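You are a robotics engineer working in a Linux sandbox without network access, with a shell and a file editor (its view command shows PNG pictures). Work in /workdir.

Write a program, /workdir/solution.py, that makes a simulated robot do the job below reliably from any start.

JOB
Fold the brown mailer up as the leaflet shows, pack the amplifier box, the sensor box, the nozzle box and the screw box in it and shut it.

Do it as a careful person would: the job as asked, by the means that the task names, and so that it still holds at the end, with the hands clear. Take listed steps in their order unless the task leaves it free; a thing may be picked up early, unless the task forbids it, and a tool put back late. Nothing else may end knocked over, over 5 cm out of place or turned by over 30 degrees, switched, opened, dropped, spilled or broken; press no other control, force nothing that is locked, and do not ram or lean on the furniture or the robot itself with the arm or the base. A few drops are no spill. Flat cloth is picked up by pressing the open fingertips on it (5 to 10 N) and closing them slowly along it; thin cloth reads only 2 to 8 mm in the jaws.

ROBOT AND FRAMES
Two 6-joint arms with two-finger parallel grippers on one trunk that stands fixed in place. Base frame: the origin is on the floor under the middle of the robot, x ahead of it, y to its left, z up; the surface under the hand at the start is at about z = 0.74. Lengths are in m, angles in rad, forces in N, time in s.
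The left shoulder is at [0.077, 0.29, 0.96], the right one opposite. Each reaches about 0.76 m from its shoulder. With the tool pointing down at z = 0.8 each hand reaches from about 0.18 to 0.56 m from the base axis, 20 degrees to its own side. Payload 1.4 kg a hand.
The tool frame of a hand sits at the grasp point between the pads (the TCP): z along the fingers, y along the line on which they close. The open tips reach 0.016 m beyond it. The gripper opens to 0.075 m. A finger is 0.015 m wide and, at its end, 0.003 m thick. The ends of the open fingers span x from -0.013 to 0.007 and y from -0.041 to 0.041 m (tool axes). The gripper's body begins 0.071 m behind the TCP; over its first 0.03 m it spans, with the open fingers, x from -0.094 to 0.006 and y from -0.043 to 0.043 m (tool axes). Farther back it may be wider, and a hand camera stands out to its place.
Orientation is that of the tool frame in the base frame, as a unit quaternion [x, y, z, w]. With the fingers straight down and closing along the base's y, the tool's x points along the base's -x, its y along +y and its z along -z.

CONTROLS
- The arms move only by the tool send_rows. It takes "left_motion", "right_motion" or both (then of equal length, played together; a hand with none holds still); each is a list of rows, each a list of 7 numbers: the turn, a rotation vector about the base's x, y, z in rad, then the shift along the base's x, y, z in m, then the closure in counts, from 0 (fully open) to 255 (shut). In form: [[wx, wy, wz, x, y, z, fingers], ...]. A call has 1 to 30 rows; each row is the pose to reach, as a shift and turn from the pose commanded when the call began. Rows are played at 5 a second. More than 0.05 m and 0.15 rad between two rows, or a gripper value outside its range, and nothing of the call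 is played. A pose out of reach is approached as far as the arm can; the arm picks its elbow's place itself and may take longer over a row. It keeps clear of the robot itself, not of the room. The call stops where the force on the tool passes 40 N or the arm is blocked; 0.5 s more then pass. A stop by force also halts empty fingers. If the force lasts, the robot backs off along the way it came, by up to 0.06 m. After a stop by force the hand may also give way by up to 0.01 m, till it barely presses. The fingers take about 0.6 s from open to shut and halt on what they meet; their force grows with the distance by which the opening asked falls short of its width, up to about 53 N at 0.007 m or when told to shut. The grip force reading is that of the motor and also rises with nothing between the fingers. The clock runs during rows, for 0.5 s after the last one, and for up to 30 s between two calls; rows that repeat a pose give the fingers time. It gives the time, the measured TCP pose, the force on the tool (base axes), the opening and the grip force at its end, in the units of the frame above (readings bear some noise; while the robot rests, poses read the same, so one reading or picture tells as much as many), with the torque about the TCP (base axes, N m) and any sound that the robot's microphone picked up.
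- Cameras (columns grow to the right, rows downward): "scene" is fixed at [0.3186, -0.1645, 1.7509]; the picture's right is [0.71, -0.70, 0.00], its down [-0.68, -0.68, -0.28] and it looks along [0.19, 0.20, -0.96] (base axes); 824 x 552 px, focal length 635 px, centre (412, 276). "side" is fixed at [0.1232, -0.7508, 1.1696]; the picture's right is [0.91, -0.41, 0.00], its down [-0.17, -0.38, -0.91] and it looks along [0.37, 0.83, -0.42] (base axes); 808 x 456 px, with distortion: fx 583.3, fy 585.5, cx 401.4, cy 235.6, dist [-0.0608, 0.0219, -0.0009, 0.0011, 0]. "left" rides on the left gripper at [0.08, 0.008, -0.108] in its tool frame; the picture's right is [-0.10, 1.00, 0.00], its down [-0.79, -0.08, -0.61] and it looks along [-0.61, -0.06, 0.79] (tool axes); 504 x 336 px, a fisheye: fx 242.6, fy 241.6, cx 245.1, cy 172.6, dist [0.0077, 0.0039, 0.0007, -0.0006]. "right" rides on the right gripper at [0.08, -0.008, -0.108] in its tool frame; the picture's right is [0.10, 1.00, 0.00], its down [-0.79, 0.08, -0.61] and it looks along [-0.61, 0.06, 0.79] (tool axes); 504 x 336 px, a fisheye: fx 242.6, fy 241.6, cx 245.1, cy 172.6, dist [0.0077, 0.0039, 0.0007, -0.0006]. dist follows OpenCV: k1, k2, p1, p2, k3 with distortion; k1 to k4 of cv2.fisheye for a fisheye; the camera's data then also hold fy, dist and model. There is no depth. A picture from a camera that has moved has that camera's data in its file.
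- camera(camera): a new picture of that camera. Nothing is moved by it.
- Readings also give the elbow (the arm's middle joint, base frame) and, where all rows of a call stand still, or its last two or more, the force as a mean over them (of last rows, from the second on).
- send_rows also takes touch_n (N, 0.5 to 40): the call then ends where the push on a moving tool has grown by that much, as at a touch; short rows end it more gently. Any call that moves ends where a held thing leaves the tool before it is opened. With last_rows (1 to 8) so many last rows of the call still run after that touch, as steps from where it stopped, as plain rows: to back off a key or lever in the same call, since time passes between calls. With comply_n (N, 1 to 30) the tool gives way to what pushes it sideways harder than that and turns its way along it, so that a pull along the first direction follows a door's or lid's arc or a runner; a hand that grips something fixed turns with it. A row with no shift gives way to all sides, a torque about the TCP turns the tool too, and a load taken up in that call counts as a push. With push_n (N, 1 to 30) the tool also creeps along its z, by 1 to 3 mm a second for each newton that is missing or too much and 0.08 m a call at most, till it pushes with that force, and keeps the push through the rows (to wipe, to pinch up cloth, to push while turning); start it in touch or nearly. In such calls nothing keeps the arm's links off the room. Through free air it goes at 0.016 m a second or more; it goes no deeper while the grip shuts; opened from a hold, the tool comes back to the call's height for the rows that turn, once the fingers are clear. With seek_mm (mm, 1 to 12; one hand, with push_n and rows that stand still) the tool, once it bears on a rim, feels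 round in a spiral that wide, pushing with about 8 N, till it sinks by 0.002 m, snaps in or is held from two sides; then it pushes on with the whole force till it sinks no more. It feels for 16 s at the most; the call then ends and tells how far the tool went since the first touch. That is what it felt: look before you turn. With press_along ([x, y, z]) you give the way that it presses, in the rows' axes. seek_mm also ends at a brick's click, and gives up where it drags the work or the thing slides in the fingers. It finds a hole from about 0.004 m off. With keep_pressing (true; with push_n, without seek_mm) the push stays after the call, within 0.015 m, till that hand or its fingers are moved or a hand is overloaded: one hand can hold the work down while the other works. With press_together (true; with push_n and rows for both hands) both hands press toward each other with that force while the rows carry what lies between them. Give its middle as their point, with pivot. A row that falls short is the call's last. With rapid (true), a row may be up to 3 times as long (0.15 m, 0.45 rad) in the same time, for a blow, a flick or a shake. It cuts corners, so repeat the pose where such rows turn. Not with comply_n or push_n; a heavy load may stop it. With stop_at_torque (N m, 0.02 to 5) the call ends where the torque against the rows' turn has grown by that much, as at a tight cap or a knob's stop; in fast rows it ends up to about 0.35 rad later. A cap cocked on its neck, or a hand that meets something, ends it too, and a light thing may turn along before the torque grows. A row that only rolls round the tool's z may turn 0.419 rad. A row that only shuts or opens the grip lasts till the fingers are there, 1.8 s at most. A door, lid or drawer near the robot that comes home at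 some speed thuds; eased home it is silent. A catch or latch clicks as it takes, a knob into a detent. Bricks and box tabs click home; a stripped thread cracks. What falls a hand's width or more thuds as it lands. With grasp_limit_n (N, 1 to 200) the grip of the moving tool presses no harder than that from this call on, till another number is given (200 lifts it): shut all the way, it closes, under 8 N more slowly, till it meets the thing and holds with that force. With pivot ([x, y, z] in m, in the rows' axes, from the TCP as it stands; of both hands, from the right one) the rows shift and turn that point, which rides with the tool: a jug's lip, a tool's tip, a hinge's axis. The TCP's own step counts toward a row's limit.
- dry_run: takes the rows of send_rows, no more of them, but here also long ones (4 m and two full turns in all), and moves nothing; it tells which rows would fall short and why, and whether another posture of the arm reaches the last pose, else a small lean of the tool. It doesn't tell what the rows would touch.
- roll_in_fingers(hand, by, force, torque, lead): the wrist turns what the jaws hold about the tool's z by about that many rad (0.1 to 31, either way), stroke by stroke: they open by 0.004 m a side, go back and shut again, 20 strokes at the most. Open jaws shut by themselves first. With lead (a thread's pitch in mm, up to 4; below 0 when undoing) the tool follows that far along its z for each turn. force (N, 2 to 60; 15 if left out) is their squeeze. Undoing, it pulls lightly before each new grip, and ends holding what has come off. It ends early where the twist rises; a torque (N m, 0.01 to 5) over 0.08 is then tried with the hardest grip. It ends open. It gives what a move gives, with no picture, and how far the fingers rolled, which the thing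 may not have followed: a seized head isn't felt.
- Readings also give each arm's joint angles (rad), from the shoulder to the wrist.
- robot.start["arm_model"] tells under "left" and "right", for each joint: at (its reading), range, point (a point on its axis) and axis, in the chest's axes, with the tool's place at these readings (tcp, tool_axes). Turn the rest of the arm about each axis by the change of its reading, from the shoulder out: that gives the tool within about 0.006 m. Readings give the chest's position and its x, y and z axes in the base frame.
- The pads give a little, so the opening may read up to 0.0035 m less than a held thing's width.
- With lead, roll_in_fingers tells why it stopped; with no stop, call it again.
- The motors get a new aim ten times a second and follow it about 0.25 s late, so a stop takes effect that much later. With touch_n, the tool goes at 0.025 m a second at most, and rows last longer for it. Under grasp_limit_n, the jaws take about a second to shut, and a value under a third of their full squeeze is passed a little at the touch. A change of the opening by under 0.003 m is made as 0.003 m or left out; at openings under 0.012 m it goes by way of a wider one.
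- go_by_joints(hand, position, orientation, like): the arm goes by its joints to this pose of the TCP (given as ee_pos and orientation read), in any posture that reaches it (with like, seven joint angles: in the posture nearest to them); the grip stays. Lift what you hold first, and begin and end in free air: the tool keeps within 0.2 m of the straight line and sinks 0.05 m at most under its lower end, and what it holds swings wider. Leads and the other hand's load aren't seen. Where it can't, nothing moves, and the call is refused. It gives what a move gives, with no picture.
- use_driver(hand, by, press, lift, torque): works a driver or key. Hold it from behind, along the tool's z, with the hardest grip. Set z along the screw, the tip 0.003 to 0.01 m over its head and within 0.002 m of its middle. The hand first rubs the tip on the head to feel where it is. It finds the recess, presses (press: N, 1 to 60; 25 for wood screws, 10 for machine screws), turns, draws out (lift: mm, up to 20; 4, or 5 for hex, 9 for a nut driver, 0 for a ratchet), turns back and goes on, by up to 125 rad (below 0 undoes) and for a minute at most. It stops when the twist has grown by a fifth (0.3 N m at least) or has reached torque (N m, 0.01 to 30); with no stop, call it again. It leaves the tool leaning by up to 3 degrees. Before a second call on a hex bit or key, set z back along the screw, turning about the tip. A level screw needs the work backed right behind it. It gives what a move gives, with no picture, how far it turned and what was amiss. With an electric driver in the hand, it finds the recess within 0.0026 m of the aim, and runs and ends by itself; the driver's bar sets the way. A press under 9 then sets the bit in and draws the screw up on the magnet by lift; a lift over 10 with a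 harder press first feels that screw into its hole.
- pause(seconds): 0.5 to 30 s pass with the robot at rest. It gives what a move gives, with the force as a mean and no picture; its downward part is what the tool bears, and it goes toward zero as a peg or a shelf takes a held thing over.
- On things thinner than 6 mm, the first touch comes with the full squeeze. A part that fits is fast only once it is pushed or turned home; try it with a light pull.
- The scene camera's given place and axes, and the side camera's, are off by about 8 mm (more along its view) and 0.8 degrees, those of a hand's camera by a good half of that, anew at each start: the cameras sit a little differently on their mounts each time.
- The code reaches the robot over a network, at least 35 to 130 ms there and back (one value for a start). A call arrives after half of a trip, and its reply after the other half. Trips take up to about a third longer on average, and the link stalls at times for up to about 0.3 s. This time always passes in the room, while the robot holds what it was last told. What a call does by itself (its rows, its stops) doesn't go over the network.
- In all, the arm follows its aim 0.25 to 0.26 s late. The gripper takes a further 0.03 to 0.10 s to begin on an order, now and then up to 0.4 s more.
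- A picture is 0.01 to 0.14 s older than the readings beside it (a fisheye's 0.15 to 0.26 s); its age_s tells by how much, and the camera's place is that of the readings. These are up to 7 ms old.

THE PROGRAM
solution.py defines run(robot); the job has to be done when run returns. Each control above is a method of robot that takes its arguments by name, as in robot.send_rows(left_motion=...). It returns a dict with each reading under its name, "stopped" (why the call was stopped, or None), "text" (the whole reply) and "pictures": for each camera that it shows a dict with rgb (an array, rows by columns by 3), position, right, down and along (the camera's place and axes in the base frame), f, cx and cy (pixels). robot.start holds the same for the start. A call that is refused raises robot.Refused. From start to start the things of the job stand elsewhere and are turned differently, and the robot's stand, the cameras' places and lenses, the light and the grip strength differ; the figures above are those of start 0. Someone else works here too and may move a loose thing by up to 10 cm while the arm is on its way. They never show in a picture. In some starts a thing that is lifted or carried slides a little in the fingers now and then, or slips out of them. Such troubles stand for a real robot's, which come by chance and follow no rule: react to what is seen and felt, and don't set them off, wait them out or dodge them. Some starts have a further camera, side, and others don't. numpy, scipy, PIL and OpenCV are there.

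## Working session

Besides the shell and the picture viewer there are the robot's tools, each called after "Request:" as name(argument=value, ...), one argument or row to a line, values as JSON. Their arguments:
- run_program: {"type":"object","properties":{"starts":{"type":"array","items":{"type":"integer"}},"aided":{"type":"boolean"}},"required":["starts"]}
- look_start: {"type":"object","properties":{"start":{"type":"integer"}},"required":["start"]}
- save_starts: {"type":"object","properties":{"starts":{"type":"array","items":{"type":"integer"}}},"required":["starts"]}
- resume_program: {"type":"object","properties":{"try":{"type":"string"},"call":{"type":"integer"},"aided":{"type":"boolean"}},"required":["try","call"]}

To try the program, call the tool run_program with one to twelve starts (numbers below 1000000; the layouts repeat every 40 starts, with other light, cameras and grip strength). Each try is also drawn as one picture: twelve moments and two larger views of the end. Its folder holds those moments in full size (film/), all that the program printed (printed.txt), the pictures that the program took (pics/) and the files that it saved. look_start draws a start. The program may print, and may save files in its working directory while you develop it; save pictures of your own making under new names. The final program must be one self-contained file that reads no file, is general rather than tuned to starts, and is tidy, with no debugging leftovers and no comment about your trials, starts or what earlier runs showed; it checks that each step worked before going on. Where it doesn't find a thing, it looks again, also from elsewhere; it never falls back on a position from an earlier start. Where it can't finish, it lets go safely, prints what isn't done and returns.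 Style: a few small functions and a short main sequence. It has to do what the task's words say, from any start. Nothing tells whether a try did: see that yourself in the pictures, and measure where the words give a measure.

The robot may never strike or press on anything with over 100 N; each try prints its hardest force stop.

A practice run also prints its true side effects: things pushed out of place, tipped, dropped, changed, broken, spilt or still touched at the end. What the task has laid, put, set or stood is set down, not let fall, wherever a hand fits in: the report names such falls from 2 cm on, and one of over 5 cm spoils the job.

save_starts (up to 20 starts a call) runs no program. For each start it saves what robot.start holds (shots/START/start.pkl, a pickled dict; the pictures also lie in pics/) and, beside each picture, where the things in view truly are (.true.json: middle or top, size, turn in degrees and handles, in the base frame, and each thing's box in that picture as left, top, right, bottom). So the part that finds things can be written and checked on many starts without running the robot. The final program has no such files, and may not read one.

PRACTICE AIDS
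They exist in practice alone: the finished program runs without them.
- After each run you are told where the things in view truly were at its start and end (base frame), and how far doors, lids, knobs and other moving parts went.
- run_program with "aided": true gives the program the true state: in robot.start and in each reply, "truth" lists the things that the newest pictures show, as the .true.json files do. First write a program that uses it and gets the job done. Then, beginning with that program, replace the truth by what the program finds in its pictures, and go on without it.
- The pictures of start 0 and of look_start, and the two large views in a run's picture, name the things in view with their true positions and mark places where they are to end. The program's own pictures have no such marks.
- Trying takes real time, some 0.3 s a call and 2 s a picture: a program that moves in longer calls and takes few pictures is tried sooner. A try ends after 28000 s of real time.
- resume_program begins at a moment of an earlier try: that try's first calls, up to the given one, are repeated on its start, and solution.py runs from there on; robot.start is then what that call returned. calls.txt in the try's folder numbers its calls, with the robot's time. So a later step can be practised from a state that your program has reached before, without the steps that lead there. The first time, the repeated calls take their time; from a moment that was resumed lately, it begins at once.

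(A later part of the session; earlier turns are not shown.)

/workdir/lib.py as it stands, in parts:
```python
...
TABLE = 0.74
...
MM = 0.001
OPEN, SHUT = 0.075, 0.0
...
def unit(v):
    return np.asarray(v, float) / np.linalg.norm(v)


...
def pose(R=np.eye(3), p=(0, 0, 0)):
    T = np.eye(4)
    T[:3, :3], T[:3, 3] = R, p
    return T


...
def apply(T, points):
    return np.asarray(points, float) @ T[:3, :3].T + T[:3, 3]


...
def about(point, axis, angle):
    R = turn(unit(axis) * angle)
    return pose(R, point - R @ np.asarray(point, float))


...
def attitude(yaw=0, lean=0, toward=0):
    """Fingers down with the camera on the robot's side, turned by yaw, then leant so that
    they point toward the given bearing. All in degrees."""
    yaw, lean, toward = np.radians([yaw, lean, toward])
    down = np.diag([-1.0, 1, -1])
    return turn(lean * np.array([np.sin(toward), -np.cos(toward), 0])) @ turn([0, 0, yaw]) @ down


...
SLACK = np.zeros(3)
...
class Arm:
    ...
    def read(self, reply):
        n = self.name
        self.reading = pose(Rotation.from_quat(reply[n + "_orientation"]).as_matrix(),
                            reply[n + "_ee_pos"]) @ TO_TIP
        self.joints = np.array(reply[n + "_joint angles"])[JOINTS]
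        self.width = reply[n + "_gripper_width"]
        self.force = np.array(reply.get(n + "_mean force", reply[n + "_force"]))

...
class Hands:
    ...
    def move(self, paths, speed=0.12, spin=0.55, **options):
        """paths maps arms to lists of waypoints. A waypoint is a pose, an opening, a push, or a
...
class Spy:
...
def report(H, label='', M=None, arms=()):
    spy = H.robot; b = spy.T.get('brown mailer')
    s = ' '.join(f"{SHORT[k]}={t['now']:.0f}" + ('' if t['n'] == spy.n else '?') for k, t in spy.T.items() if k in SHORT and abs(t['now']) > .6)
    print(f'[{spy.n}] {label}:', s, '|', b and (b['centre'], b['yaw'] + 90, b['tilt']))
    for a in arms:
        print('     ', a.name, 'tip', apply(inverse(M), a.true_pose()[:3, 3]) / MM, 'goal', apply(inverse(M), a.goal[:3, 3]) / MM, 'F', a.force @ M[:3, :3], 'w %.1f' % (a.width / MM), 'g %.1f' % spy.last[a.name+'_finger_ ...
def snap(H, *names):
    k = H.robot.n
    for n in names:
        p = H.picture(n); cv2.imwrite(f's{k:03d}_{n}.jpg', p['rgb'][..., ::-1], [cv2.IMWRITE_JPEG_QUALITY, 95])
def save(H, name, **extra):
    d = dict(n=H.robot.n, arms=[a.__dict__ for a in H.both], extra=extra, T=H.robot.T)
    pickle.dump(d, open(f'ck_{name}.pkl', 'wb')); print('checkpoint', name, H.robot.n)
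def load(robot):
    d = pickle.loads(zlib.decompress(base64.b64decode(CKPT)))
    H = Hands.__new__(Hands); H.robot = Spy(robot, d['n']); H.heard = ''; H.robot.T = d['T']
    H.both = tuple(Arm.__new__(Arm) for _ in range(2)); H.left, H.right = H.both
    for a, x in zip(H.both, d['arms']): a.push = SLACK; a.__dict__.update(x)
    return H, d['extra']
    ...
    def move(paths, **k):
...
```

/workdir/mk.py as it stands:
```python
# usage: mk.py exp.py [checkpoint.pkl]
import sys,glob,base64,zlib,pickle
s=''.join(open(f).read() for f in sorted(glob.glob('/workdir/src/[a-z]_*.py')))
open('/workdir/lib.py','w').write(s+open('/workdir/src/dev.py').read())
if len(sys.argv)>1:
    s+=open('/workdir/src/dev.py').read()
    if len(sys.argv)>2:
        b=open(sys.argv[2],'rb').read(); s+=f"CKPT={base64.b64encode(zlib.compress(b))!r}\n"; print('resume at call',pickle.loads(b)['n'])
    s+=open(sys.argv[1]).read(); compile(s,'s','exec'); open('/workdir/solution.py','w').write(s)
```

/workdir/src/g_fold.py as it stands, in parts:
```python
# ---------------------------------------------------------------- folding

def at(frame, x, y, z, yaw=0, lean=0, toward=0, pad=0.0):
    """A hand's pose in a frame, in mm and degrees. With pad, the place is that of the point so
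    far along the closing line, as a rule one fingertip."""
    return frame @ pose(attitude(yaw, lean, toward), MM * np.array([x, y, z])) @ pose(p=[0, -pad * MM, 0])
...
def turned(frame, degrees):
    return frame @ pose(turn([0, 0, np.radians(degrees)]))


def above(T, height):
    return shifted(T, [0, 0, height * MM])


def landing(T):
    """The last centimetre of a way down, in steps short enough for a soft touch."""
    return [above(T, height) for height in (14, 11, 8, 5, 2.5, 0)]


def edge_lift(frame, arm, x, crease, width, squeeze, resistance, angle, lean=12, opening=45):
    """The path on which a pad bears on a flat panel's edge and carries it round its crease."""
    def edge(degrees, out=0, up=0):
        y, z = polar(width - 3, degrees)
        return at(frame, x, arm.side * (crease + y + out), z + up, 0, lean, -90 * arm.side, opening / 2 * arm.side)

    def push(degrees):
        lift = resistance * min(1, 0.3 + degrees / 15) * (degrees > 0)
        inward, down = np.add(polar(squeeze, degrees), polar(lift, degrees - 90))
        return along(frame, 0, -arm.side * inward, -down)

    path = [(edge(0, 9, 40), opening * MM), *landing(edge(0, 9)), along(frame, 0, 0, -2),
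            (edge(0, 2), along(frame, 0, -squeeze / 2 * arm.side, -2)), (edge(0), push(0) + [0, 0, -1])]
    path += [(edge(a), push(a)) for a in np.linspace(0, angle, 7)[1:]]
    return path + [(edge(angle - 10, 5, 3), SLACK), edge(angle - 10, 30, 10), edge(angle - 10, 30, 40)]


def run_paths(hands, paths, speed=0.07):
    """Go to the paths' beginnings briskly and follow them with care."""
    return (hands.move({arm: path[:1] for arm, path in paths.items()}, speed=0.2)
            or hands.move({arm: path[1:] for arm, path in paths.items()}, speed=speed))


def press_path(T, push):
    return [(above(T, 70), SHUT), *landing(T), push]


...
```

Request:
resume_program(
  try="036_start8",
  call=63,
  aided=true,
)

```text
start 8: the program ran to its end; ended at 162 s after 27 calls; force stops 3, the hardest at 42 N; side effects: parcel is still touched; picture: runs/037_start8/film.png
truly, at the start (base frame, m): brown mailer middle [0.401, 0.007, 0.741], turned -88.0 degrees; amplifier box middle [0.462, 0.265, 0.749], turned 133.0 degrees; brown mailer inside top [0.405, 0.007, 0.743], turned -88.0 degrees; sensor box middle [0.324, 0.325, 0.749], turned 123.0 degrees; nozzle box middle [0.532, -0.334, 0.749], turned -128.0 degrees; screw box middle [0.513, -0.239, 0.749], turned -66.0 degrees; brown mailer left front ear middle [0.315, 0.118, 0.741], turned to -0.0 degrees (shut 90.0, open 0.0); brown mailer left wall top middle [0.396, 0.162, 0.741], turned to 0.0 degrees (shut 90.0, open 0.0); brown mailer left inner wall middle [0.395, 0.194, 0.741], turned to 0.0 degrees (shut 90.0, open 0.0); brown mailer left outer wall middle [0.397, 0.13, 0.741], turned to -0.0 degrees (shut 90.0, open 0.0); brown mailer front wall middle [0.318, 0.005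, 0.741], turned to 0.0 degrees (shut 90.0, open 0.0); brown mailer left back ear middle [0.479, 0.123, 0.741], turned to 0.0 degrees (shut 90.0, open 0.0); brown mailer back wall middle [0.484, 0.01, 0.741], turned to -0.0 degrees (shut 90.0, open 0.0); blue t-shirt middle [0.478, -0.602, 0.73], its own corners (two of the hem, then the upper outer ends) [[0.555, -0.418, 0.722], [0.627, -0.493, 0.722], [0.454, -0.602, 0.733], [0.508, -0.618, 0.729]], the middle of its top edge [0.684, -0.715, 0.732], 29% lying open; brown mailer right front ear middle [0.322, -0.109, 0.741], turned to -0.0 degrees (shut 90.0, open 0.0); brown mailer left lid wing middle [0.562, 0.115, 0.741], turned to 0.0 degrees (shut 90.0, open 0.0)
truly, at the end (base frame, m): brown mailer middle [0.42, 0.014, 0.741], turned 173.0 degrees; amplifier box middle [0.468, 0.269, 0.749], turned 144.0 degrees; brown mailer inside top [0.419, 0.01, 0.743], turned 173.0 degrees; sensor box middle [0.324, 0.325, 0.749], turned 123.0 degrees; nozzle box middle [0.532, -0.334, 0.749], turned -128.0 degrees; screw box middle [0.513, -0.239, 0.749], turned -66.0 degrees; brown mailer front wall middle [0.43, 0.096, 0.742], turned to 0.4 degrees (shut 90.0, open 0.0); brown mailer back wall middle [0.409, -0.069, 0.742], turned to 0.1 degrees (shut 90.0, open 0.0); brown mailer right front ear middle [0.317, 0.109, 0.742], turned to 0.3 degrees (shut 90.0, open 0.0); brown mailer right outer wall middle [0.298, 0.029, 0.742], turned to 0.8 degrees (shut 90.0, open 0.0); brown mailer right back ear middle [0.297, -0.053, 0.742], turned to 0.6 degrees (shut 90.0, open 0.0); brown mailer right wall top middle [0.266, 0.033, 0.742], turned to 0.0 degrees (shut 90.0, open 0.0); brown mailer lid middle [0.399, -0.149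, 0.742], turned to -0.1 degrees (shut 90.0, open 0.0); brown mailer left front ear middle [0.543, 0.08, 0.742], turned to 0.3 degrees (shut 90.0, open 0.0); brown mailer left back ear middle [0.522, -0.082, 0.742], turned to 0.6 degrees (shut 90.0, open 0.0); brown mailer left outer wall middle [0.541, -0.002, 0.742], turned to 0.2 degrees (shut 90.0, open 0.0)
truly, parts that move: brown mailer left front ear turns from 90 (shut) to 0 (open) degrees: -0 at the start, -0 to 0.4 on the way, 0.3 at the end; brown mailer left wall top turns from 90 (shut) to 0 (open) degrees: 0 at the start, -0.1 to 0 on the way, -0.1 at the end; brown mailer left inner wall turns from 90 (shut) to 0 (open) degrees: 0 at the start, 0 to 0.2 on the way, 0.2 at the end; brown mailer left outer wall turns from 90 (shut) to 0 (open) degrees: -0 at the start, -0 to 0.4 on the way, 0.2 at the end; brown mailer front wall turns from 90 (shut) to 0 (open) degrees: 0 at the start, 0 to 1.5 on the way, 0.4 at the end; brown mailer left back ear turns from 90 (shut) to 0 (open) degrees: 0 at the start, 0 to 0.6 on the way, 0.6 at the end; brown mailer back wall turns from 90 (shut) to 0 (open) degrees: -0 at the start, -0 to 0.1 on the way, 0.1 at the end; brown mailer right front ear turns from 90 (shut) to 0 (open) degrees: -0 at the start, -0 to 0.3 on the way, 0.3 at the end
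is now the measured one']
[74] held:  | ([0.418, 0.048, 0.742], 270.0, 0)
      right tip [-86.2 -71.4   3.6] goal [-86.2 -71.4   3.6] F [-1.  -0.5  2.1] w 0.0 g 0.0 rot 0.0
  STOP 76 send_rows stopped in row 12 (left hand): the force on the tool passed its limit at 40 N (the readings are from after the stop); the commanded pose is now the measured one
  TXT 76 ['stopped in row 12 (left hand): the force on the tool passed its limit at 40 N (the readings are from after the stop); the commanded pose is now the measured one']
[76] squeezed:  | ([0.42, 0.019, 0.741], 262.0, 0)
      left tip [-9.2 -8.5 11.6] goal [-9.2 -8.5 11.6] F [ 2.9 -0.  -1. ] w 35.5 g 0.0 rot 0.0
[78] up 14:  | ([0.42, 0.019, 0.741], 262.0, 0)
      left tip [-28.1  25.2  48.7] goal [-25.   64.9  53.4] F [ 4.2 -1.1 -3.4] w 35.5 g 0.0 rot 7.3
      right tip [-86.3 -74.4   2.8] goal [-86.2 -71.4   3.6] F [0.  0.3 0.8] w 0.0 g 0.0 rot 0.8
[81] after:  | ([0.42, 0.019, 0.741], 262.0, 0)
[83] held:  | ([0.42, 0.019, 0.741], 262.0, 0)
      right tip [-30.3 -28.3  -1.5] goal [-25. -22.   4.] F [ 1.6 -2.3 26.3] w 0.0 g 0.0 rot 1.4
[85] squeezed:  | ([0.42, 0.019, 0.741], 262.0, 0)
      left tip [-27.1  86.8   4.5] goal [-25.   92.3   6. ] F [-4.  16.5  1.4] w 36.7 g 6.7 rot 1.1
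  TXT 86 ['left hand out of reach, approached as far as the arm can: row 1 (row 1: the arm would meet the other arm; short by 0.021 m and 0.035 rad)']
[87] up 17: F=1 | ([0.42, 0.019, 0.741], 262.0, 0)
      left tip [-26.8  86.9   6.6] goal [-26.8  86.9   6.6] F [ 0.5 15.9 -1.6] w 37.0 g 7.6 rot 0.0
      right tip [-30.  -28.5  -1.5] goal [-25. -22.   4.] F [ 1.2 -3.2 26.2] w 0.0 g 0.1 rot 1.5
  TXT 88 ['left hand out of reach, approached as far as the arm can: row 1 (row 1: the arm would meet the other arm; short by 0.012 m and 0.017 rad)', 'right hand out of reach, approached as far as the arm can: row 1 (row 1: the arm would meet the other arm; short by 0.008 m and 0.017 rad)']
  STOP 89 send_rows stopped in row 2 (right hand): the force on the tool passed its limit at 40 N (the readings are from after the stop); the commanded pose is now the measured one
  TXT 89 ['left hand out of reach, approached as far as the arm can: row 1 (row 1: the arm would meet the other arm; short by 0.013 m and 0.0 rad)', 'stopped in row 2 (right hand): the force on the tool passed its limit at 40 N (the readings are from after the stop); the commanded pose is now the measured one']
[90] after: Ro=1 | ([0.42, 0.014, 0.741], 263.0, 0)
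```

```bash
cd /workdir; grep -v TXT runs/037_start8/printed.txt | head -14 | cut -c1-200
```

```text
[65] held:  | ([0.432, 0.058, 0.741], 269.0, 0)
      right tip [-30.7 -25.6  -2.1] goal [-25. -22.   4.] F [ 1.6 -1.1 24.7] w 0.0 g 38.9 rot 1.1
[67] squeezed:  | ([0.432, 0.058, 0.741], 269.0, 0)
      left tip [-28.3  90.    3.8] goal [-25.   92.3   6. ] F [-5.9 12.8  1.6] w 36.3 g 4.5 rot 1.2
[69] up 11:  | ([0.432, 0.058, 0.741], 269.0, 0)
      left tip [-28.2  39.9  46.5] goal [-25.   64.9  53.4] F [-1.2  4.6 -3. ] w 35.1 g 0.1 rot 5.7
      right tip [-30.3 -25.6  -1.6] goal [-25. -22.   4.] F [ 0.9 -2.6 24.3] w 0.0 g 39.2 rot 1.0
[72] after:  | ([0.418, 0.048, 0.742], 270.0, 0)
  STOP 74 send_rows stopped in row 12 (right hand): the force on the tool passed its limit at 42 N (the readings are from after the stop); the commanded pose is now the measured one
[74] held:  | ([0.418, 0.048, 0.742], 270.0, 0)
      right tip [-86.2 -71.4   3.6] goal [-86.2 -71.4   3.6] F [-1.  -0.5  2.1] w 0.0 g 0.0 rot 0.0
  STOP 76 send_rows stopped in row 12 (left hand): the force on the tool passed its limit at 40 N (the readings are from after the stop); the commanded pose is now the measured one
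[76] squeezed:  | ([0.42, 0.019, 0.741], 262.0, 0)
      left tip [-9.2 -8.5 11.6] goal [-9.2 -8.5 11.6] F [ 2.9 -0.  -1. ] w 35.5 g 0.0 rot 0.0
```

```bash
cd /workdir
cat > src/e_model.py <<'E'
# ---------------------------------------------------------------- the mailer's panels

def mirrored(half):
    return half + [(u, -v) for u, v in reversed(half)]


def panel_table():
    """Each panel's parent, a point of its crease, its outward direction and its outline, in mm."""
    panels = {
        "floor": (None, (0, 0), (1, 0), mirrored([(-54, 93.2), (54, 93.2)])),
        "front": ("floor", (-54, 0), (-1, 0), mirrored([(-101.5, 0.1), (-104, 6.5), (-111.7, 9.5), (-111.7, 90), (-54, 90)])),
        "back": ("floor", (54, 0), (1, 0), mirrored([(54, 90), (112, 90)])),
        "lid": ("back", (112, 0), (1, 0), mirrored([(112, 82), (217, 82)])),
        "flap": ("lid", (217, 0), (1, 0), mirrored([(217, 78.5), (250, 78.5), (263.5, 73), (270, 58)]))}
    ear = [(57, 90), (57, 136), (61, 140.5), (94, 140.5), (108, 116), (110, 90)]
    for name, parent, crease, outline in (
            ("front ear", "front", 90, [(-u, v) for u, v in ear]),
            ("back ear", "back", 90, ear),
            ("wing", "lid", 82, [(114.5, 82), (117, 94), (122, 104), (131, 114), (143, 123), (159, 132),
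                                 (194, 132), (209.5, 84.5), (209.5, 82)]),
            ("outer", "floor", 93.2, [(-55.3, 93.2), (-55.3, 151.3), (55.3, 151.3), (55.3, 93.2)]),
            ("top", "outer", 151.3, [(-51.5, 151.3), (-51.5, 158.1), (51.5, 158.1), (51.5, 151.3)]),
            ("inner", "top", 158.1, [(-51.3, 158.1), (-48.8, 214.5), (48.8, 214.5), (51.3, 158.1)])):
        for side in (1, -1):
            panels[name, side] = (parent if parent in panels else (parent, side), (0, side * crease), (0, side),
                                  [(u, side * v) for u, v in outline])
    return panels


PANELS = panel_table()


class Mailer:
    """Where the mailer lies and how far each crease is bent, in degrees."""

    def __init__(self, place, angles=None):
        self.place, self.angles = place, {name: 0.0 for name in PANELS} | (angles or {})

    def bent(self, angles):
        return Mailer(self.place, self.angles | angles)

    def frame(self, name):
        """What takes a panel's points from where they lie in the flat blank to where they are."""
        parent, point, (du, dv), _ = PANELS[name]
        if parent is None:
            return self.place
        return self.frame(parent) @ about(np.r_[point, 1.5] * MM, [dv, -du, 0], np.radians(self.angles[name]))

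    def point(self, name, u, v, z=0):
        return apply(self.frame(name), MM * np.array([u, v, z]))

    def outward(self, name):
        return self.frame(name)[:3, :2] @ PANELS[name][2]

    def normal(self, name):
        """The way a panel moves as it is folded."""
        return self.frame(name)[:3, 2]
E
python3 - <<'E'
s=open('/workdir/src/g_fold.py').read()
a=s.index('def edge_lift('); b=s.index('def run_paths(')
s=s[:a]+'''def edge_lift(R, side, shapes, panel, spot, squeeze, resistance):
    """The path on which an open hand's outer pad bears on a flat panel's edge and carries it up.
    shapes are the mailers that it passes through."""
    def hand(shape, out=0.0):
        return pose(R, shape.point(panel, *spot) + out * MM * shapes[0].outward(panel) - R[:, 1] * side * OPEN / 2)

    first, inward = shapes[0], -shapes[0].outward(panel)
    path = [(above(hand(first, 7), 50), OPEN), *landing(hand(first, 7)), 2 * DOWN,
            (hand(first), squeeze / 2 * inward + 2 * DOWN), (hand(first, -2), squeeze * inward + DOWN)]
    path += [(hand(shape, -2), resistance * shape.normal(panel) - squeeze * shape.outward(panel))
             for shape in shapes[1:]]
    return path + [(hand(shapes[-2], 8), SLACK), above(hand(shapes[-2], 35), 10)]


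def hook(R, shape, panel, spot, depth, force):
    """A waypoint for shut fingers that lean under a panel, their tips so far past a point of it."""
    flank = unit(-R[:, 2] + [0, 0, 0.25])
    outward = shape.outward(panel)
    level = unit(np.cross(np.cross([0, 0, 1], outward) if abs(outward[2]) < 0.99 else shape.normal(panel)[[1, 0, 2]] * [1, -1, 0], [0, 0, 1]))
    steep = shape.normal(panel)[2] < np.sqrt(1 - flank[2] ** 2)
    way = outward if steep else level * np.sqrt(1 - flank[2] ** 2) + [0, 0, flank[2]]
    tip = shape.point(panel, *spot) - depth * MM * way
    tip[2] = max(tip[2], TABLE + 0.002)
    return pose(R, tip), force * (shape.normal(panel) - 0.5 * (way - outward) @ [0, 0, 1] * outward)


'''+s[b:]
s=s.replace("# ---------------------------------------------------------------- folding\n","# ---------------------------------------------------------------- folding\n\nDOWN = np.array([0, 0, -1.0])\n\n")
open('/workdir/src/g_fold.py','w').write(s)
E
cat > exp.py <<'E'
def run(robot):
    H,X=load(robot); L,R=H.both; cam=X['cam']; m=Mailer(X['M'])
    lid,fr=R,L; W=turned(m.place,-90*lid.side); v=25*lid.side
    att=lambda a,lean: W[:3,:3]@attitude(0,lean,-90*a.side)
    u=m.place[:3,0]
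    # A1
    run_paths(H,{lid:press_path(pose(att(lid,45),m.point('back',72,v,4)),12*DOWN-2*u)})
    report(H,'held',W,[lid])
    shapes=[Mailer(m.place@about(np.array([.054,0,.0015]),[0,1,0],np.radians(a))) for a in range(0,41,5)]
    p=edge_lift(att(fr,7),fr.side,shapes,'front',(-111.7,v),7,2.3)
    run_paths(H,{fr:p[:-2]}); snap(H,'left'); report(H,'up',W,[L,R])
    H.move({fr:p[-2:]},speed=.07); snap(H,'side'); report(H,'released',W,[L,R])
    save(H,'A1',M=m.place,cam=cam)
E
python3 mk.py exp.py runs/036_start8/ck_A.pkl
```

```text
resume at call 63
```

Request:
resume_program(
  try="036_start8",
  call=63,
  aided=true,
)

```text
start 8: the program ran to its end; ended at 118 s after 7 calls; force stops 0; side effects: parcel back is still touched; picture: runs/038_start8/film.png
truly, at the start (base frame, m): brown mailer middle [0.401, 0.007, 0.741], turned -88.0 degrees; amplifier box middle [0.462, 0.265, 0.749], turned 133.0 degrees; brown mailer inside top [0.405, 0.007, 0.743], turned -88.0 degrees; sensor box middle [0.324, 0.325, 0.749], turned 123.0 degrees; nozzle box middle [0.532, -0.334, 0.749], turned -128.0 degrees; screw box middle [0.513, -0.239, 0.749], turned -66.0 degrees; brown mailer left front ear middle [0.315, 0.118, 0.741], turned to -0.0 degrees (shut 90.0, open 0.0); brown mailer left wall top middle [0.396, 0.162, 0.741], turned to 0.0 degrees (shut 90.0, open 0.0); brown mailer left inner wall middle [0.395, 0.194, 0.741], turned to 0.0 degrees (shut 90.0, open 0.0); brown mailer left outer wall middle [0.397, 0.13, 0.741], turned to -0.0 degrees (shut 90.0, open 0.0); brown mailer front wall middle [0.318, 0.005, 0.741], turned to 0.0 degrees (shut 90.0, open 0.0); brown mailer left back ear middle [0.479, 0.123, 0.741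], turned to 0.0 degrees (shut 90.0, open 0.0); brown mailer back wall middle [0.484, 0.01, 0.741], turned to -0.0 degrees (shut 90.0, open 0.0); blue t-shirt middle [0.478, -0.602, 0.73], its own corners (two of the hem, then the upper outer ends) [[0.555, -0.418, 0.722], [0.627, -0.493, 0.722], [0.454, -0.602, 0.733], [0.508, -0.618, 0.729]], the middle of its top edge [0.684, -0.715, 0.732], 29% lying open; brown mailer right front ear middle [0.322, -0.109, 0.741], turned to -0.0 degrees (shut 90.0, open 0.0); brown mailer left lid wing middle [0.562, 0.115, 0.741], turned to 0.0 degrees (shut 90.0, open 0.0)
truly, at the end (base frame, m): brown mailer middle [0.432, 0.058, 0.742], turned 179.0 degrees; amplifier box middle [0.468, 0.269, 0.749], turned 144.0 degrees; brown mailer inside top [0.432, 0.054, 0.743], turned 179.0 degrees; sensor box middle [0.324, 0.325, 0.749], turned 123.0 degrees; nozzle box middle [0.532, -0.334, 0.749], turned -128.0 degrees; screw box middle [0.513, -0.239, 0.749], turned -66.0 degrees; brown mailer back wall middle [0.43, -0.025, 0.741], turned to 0.4 degrees (shut 90.0, open 0.0); brown mailer lid middle [0.429, -0.106, 0.742], turned to 0.1 degrees (shut 90.0, open 0.0); brown mailer right back ear middle [0.317, -0.022, 0.742], turned to 0.1 degrees (shut 90.0, open 0.0); brown mailer right lid wing middle [0.326, -0.105, 0.742], turned to 0.1 degrees (shut 90.0, open 0.0); brown mailer front wall middle [0.433, 0.141, 0.742], turned to -0.3 degrees (shut 90.0, open 0.0); brown mailer right outer wall middle [0.309, 0.06, 0.742], turned to 0.2 degrees (shut 90.0, open 0.0); brown mailer left back ear middle [0.544, -0.026, 0.742], turned to 0.1 degrees (shut 90.0, open 0.0); brown mailer right front ear middle [0.319, 0.142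, 0.742], turned to 0.0 degrees (shut 90.0, open 0.0); brown mailer right wall top middle [0.277, 0.061, 0.742], turned to 0.0 degrees (shut 90.0, open 0.0); brown mailer left lid wing middle [0.532, -0.109, 0.742], turned to 0.1 degrees (shut 90.0, open 0.0)
truly, parts that move: brown mailer left front ear turns from 90 (shut) to 0 (open) degrees: -0 at the start, -0 to -0 on the way, -0 at the end; brown mailer left wall top turns from 90 (shut) to 0 (open) degrees: 0 at the start, 0 to 0 on the way, 0 at the end; brown mailer left inner wall turns from 90 (shut) to 0 (open) degrees: 0 at the start, 0 to 0 on the way, 0 at the end; brown mailer left outer wall turns from 90 (shut) to 0 (open) degrees: -0 at the start, -0 to -0 on the way, -0 at the end; brown mailer front wall turns from 90 (shut) to 0 (open) degrees: 0 at the start, -0.3 to 0 on the way, -0.3 at the end; brown mailer left back ear turns from 90 (shut) to 0 (open) degrees: 0 at the start, 0 to 0.1 on the way, 0.1 at the end; brown mailer back wall turns from 90 (shut) to 0 (open) degrees: -0 at the start, -0 to 0.4 on the way, 0.4 at the end; brown mailer right front ear turns from 90 (shut) to 0 (open) degrees: -0 at the start, -0 to 0.1 on the way, 0 at the end
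[65] held:  | ([0.432, 0.058, 0.742], 269.0, 0)
      right tip [-30.6 -74.3  -1.2] goal [-25. -72.   4.] F [-1.3 -2.4 13.3] w 0.0 g 38.8 rot 1.3
[68] up:  | ([0.432, 0.058, 0.742], 269.0, 0)
      left tip [-22.6   1.2 110.8] goal [-25.   34.7 111.4] F [-6.   4.7 -2.5] w 74.5 g 0.1 rot 6.3
      right tip [-30.3 -74.7  -1.5] goal [-25. -72.   4.] F [-0.8 -2.  14. ] w 0.0 g 39.1 rot 1.3
[70] released:  | ([0.432, 0.058, 0.742], 269.0, 0)
      left tip [-26.2  78.2 108.4] goal [-25.   80.4 109.9] F [ 5.2 -2.7 -0.9] w 74.5 g 0.0 rot 0.7
      right tip [-30.3 -74.7  -1.5] goal [-25. -72.   4.] F [-0.6 -2.6 14.1] w 0.0 g 39.1 rot 1.3
checkpoint A1 70
```

```bash
cd /workdir; ls; wc -l src/*.py; ls runs | tail -5
```

```text
cal0.py
exp.py
geo.py
lib.py
log8.pkl
mk.py
mont.py
pics
planviews.py
runs
shots
solution.py
src
start0
t.py
v
   96 src/a_math.py
  182 src/b_arm.py
  137 src/c_vision.py
  124 src/d_calib.py
   56 src/dev.py
   57 src/e_model.py
   96 src/g_fold.py
  748 total
034_start8
035_start8
036_start8
037_start8
038_start8
```

```bash
cd /workdir; cat src/a_math.py src/b_arm.py
```

```text
"""Fold a roll-end mailer with two arms, pack four small boxes in it and shut it.

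Poses are 4x4 matrices. A hand's pose is that of the point between its fingertips.
The mailer's frame lies under the middle of its floor: u toward the lid, v to the left, z up.
"""
import cv2
import numpy as np
from scipy.ndimage import map_coordinates
from scipy.optimize import least_squares
from scipy.spatial.transform import Rotation

TABLE = 0.74
CARD = 0.003
TIP = 0.016
MM = 0.001
OPEN, SHUT = 0.075, 0.0
SIDES = {"left": 1, "right": -1}


class Failed(Exception):
    """A step could not be done."""


# ---------------------------------------------------------------- geometry

def unit(v):
    return np.asarray(v, float) / np.linalg.norm(v)


def turn(w):
    return cv2.Rodrigues(np.asarray(w, float))[0]


def turn_of(R):
    return Rotation.from_matrix(R).as_rotvec()


def pose(R=np.eye(3), p=(0, 0, 0)):
    T = np.eye(4)
    T[:3, :3], T[:3, 3] = R, p
    return T


def inverse(T):
    return pose(T[:3, :3].T, -T[:3, :3].T @ T[:3, 3])


def apply(T, points):
    return np.asarray(points, float) @ T[:3, :3].T + T[:3, 3]


def shifted(T, by):
    return pose(T[:3, :3], T[:3, 3] + by)


def flat(x, y, yaw):
    """The pose of a thing that lies on the table."""
    return pose(turn([0, 0, yaw]), [x, y, TABLE])


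def yaw_of(T):
    return np.arctan2(T[1, 0], T[0, 0])


def wrap(angle, period=2 * np.pi):
    return (angle + period / 2) % period - period / 2


def about(point, axis, angle):
    R = turn(unit(axis) * angle)
    return pose(R, point - R @ np.asarray(point, float))


def between(A, B, t):
    R = turn(t * turn_of(B[:3, :3] @ A[:3, :3].T)) @ A[:3, :3]
    return pose(R, A[:3, 3] + t * (B[:3, 3] - A[:3, 3]))


def gap(A, B):
    """Distance and angle between two poses."""
    return np.linalg.norm(B[:3, 3] - A[:3, 3]), np.linalg.norm(turn_of(B[:3, :3] @ A[:3, :3].T))


def square(R):
    u, _, v = np.linalg.svd(np.asarray(R, float))
    return u @ v


def attitude(yaw=0, lean=0, toward=0):
    """Fingers down with the camera on the robot's side, turned by yaw, then leant so that
    they point toward the given bearing. All in degrees."""
    yaw, lean, toward = np.radians([yaw, lean, toward])
    down = np.diag([-1.0, 1, -1])
    return turn(lean * np.array([np.sin(toward), -np.cos(toward), 0])) @ turn([0, 0, yaw]) @ down


# ---------------------------------------------------------------- arms

JOINTS = [0, 1, 3, 4, 5, 6]
STIFFNESS = np.array([78.0, 75, 65, 11, 11, 10])
SLACK = np.zeros(3)
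TO_TIP = pose(p=[0, 0, TIP])


class Arm:
    """One arm: its kinematics, what is known of its errors, and what it was last told."""

    def __init__(self, name, start):
        model, chest = start["arm_model"][name], np.array(start["chest position"])
        self.name, self.side = name, SIDES[name]
        self.home = np.array(model["at"])[JOINTS]
        self.limits = np.array(model["range"])[JOINTS]
        self.points = np.array(model["point"])[JOINTS] + chest
        self.axes = np.array([unit(model["axis"][j]) for j in JOINTS])
        self.tool = pose(square(np.transpose(model["tool_axes"])), model["tcp"] + chest) @ TO_TIP
        self.offset, self.base = np.zeros(6), np.zeros(3)
        self.friction = np.radians([0.2, 0.78, 0.45, 0.4, 0.45, 0.35])
        self.lead, self.lens = np.zeros(6), None
        self.read(start)
        self.opening = self.width
        self.rebase()

    def read(self, reply):
        n = self.name
        self.reading = pose(Rotation.from_quat(reply[n + "_orientation"]).as_matrix(),
                            reply[n + "_ee_pos"]) @ TO_TIP
        self.joints = np.array(reply[n + "_joint angles"])[JOINTS]
        self.width = reply[n + "_gripper_width"]
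        self.force = np.array(reply.get(n + "_mean force", reply[n + "_force"]))

    def rebase(self):
        """Take the place where the arm is for the one it was told to go to."""
        self.aim, self.lead, self.push = self.reading, np.zeros(6), SLACK
        self.goal_joints = self.joints + self.offset
        self.goal = self.true_pose()

    def chain(self, q):
        """The tips' pose, and each joint's axis and a point on it."""
        R, t, axes, points = np.eye(3), np.zeros(3), [], []
        for axis, point, angle in zip(self.axes, self.points, q - self.home):
            axes.append(R @ axis)
            points.append(R @ point + t)
            r = turn(axis * angle)
            t, R = t + R @ (point - r @ point), R @ r
        return pose(R, t) @ self.tool, np.array(axes), np.array(points)

    def forward(self, q):
        return shifted(self.chain(q)[0], self.base)

    def true_pose(self):
        return self.forward(self.joints + self.offset)

    def solve(self, T, q=None, margin=0.02):
        """Joint angles for a true pose, and by how much they miss it."""
        q = self.goal_joints if q is None else q
        low, high = (self.limits + self.offset[:, None] + [margin, -margin]).T
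        for _ in range(40):
            now, axes, points = self.chain(q)
            error = np.r_[T[:3, 3] - self.base - now[:3, 3],
                          0.1 * turn_of(T[:3, :3] @ now[:3, :3].T)]
            if np.linalg.norm(error) < 5e-5:
                break
            J = np.r_[np.cross(axes, now[:3, 3] - points).T, 0.1 * axes.T]
            for _ in range(2):
                step = J.T @ np.linalg.solve(J @ J.T + 2e-5 * np.eye(6), error)
                J = J * ~(((q <= low) & (step < 0)) | ((q >= high) & (step > 0)))
            new = np.clip(q + step * min(1, 0.4 / (np.abs(step).max() + 1e-9)), low, high)
            if np.abs(new - q).max() < 1e-4:
                break
            q = new
        return q, np.linalg.norm(error)

    def order(self, q, push=SLACK):
        """The pose to command so that the soft joints come to q and the tips push as asked."""
        self.lead = np.clip(self.lead + 3 * (q - self.goal_joints), -self.friction, self.friction)
        self.goal_joints, self.push = q, push
        tips, axes, points = self.chain(q)
        told = q - self.offset + self.lead + np.cross(axes, tips[:3, 3] - points) @ push / STIFFNESS
        return self.chain(np.clip(told, *(self.limits + [0.004, -0.004]).T))[0]


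def row_between(start, T, opening):
    shift = (T @ inverse(TO_TIP))[:3, 3] - (start @ inverse(TO_TIP))[:3, 3]
    counts = np.clip(255 * (1 - opening / OPEN), 0, 255)
    return [*map(float, turn_of(T[:3, :3] @ start[:3, :3].T)), *map(float, shift), float(counts)]


class Hands:
    """Moves both arms along paths of true poses."""

    def __init__(self, robot):
        self.robot = robot
        self.left, self.right = (Arm(name, robot.start) for name in SIDES)
        self.both = self.left, self.right
        self.heard = ""

    def other(self, arm):
        return self.right if arm is self.left else self.left

    def take(self, reply):
        for arm in self.both:
            arm.read(reply)
        self.heard += reply["text"]
        return reply

    def picture(self, name):
        return self.robot.camera(camera=name)["pictures"][name]

    def jump(self, arm, T):
        """Go to a pose by the joints; this also makes the commanded pose known."""
        q, _ = arm.solve(T)
        aim = arm.order(q)
        tcp = aim @ inverse(TO_TIP)
        like = np.insert(q - arm.offset, 2, 0)
        reply = self.take(self.robot.go_by_joints(
            hand=arm.name, position=tcp[:3, 3].tolist(), like=like.tolist(),
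            orientation=Rotation.from_matrix(tcp[:3, :3]).as_quat().tolist()))
        arm.aim, arm.goal = aim, T
        return reply

    def move(self, paths, speed=0.12, spin=0.55, **options):
        """paths maps arms to lists of waypoints. A waypoint is a pose, an opening, a push, or a
        tuple of such; what it leaves out stays. The arms pass their waypoints together.
        Returns why they were stopped, if they were."""
        steps = {arm: [] for arm in paths}
        last = {arm: (arm.goal, arm.opening, arm.push) for arm in paths}
        for i in range(max(map(len, paths.values()))):
            ahead, count = {}, 1
            for arm, path in paths.items():
                ahead[arm] = waypoint(path[i], last[arm]) if i < len(path) else last[arm]
                (A, a, f), (B, b, g) = last[arm], ahead[arm]
                distance, angle = gap(A, B)
                count = max(count, 5 * distance / speed, 5 * angle / spin, abs(b - a) / 0.02,
                            np.linalg.norm(g - f) / 4)
            count = int(np.ceil(count - 1e-6))
            for arm in paths:
                (A, a, f), (B, b, g) = last[arm], ahead[arm]
                steps[arm] += [(between(A, B, t), a + (b - a) * t, f + (g - f) * t)
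                               for t in np.arange(1, count + 1) / count]
            last = ahead
        return self.play(steps, **options)

    def play(self, steps, **options):
        rows = {arm: [] for arm in steps}
        previous = {arm: (arm.aim, arm.opening) for arm in steps}
        for i in range(len(next(iter(steps.values())))):
            now = {}
            for arm in steps:
                arm.goal, opening, push = steps[arm][i]
                now[arm] = arm.order(arm.solve(arm.goal)[0], push), opening
            parts = max(int(np.ceil(max(d / 0.042, a / 0.14, 1e-6)))
                        for d, a in (gap(previous[arm][0], now[arm][0]) for arm in steps))
            for arm in steps:
                rows[arm] += [(between(previous[arm][0], now[arm][0], k / parts), now[arm][1])
                              for k in range(1, parts + 1)]
            previous = now
        for first in range(0, len(next(iter(rows.values()))), 30):
            batch = {arm: rows[arm][first:first + 30] for arm in rows}
            reply = self.take(self.robot.send_rows(**options, **{
                arm.name + "_motion": [row_between(arm.aim, *row) for row in batch[arm]]
                for arm in batch}))
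            for arm in batch:
                arm.aim, arm.opening = batch[arm][-1]
            short = [arm for arm in batch if arm.name + " hand out of reach" in reply["text"]]
            for arm in batch if reply["stopped"] else short:
                arm.rebase()
            if reply["stopped"] or short:
                return reply["stopped"] or "out of reach"
        return None


def waypoint(item, last):
    state = list(last)
    for part in item if isinstance(item, tuple) else (item,):
        state[(1, 2, 0)[np.ndim(part)]] = part
    return tuple(state)
```

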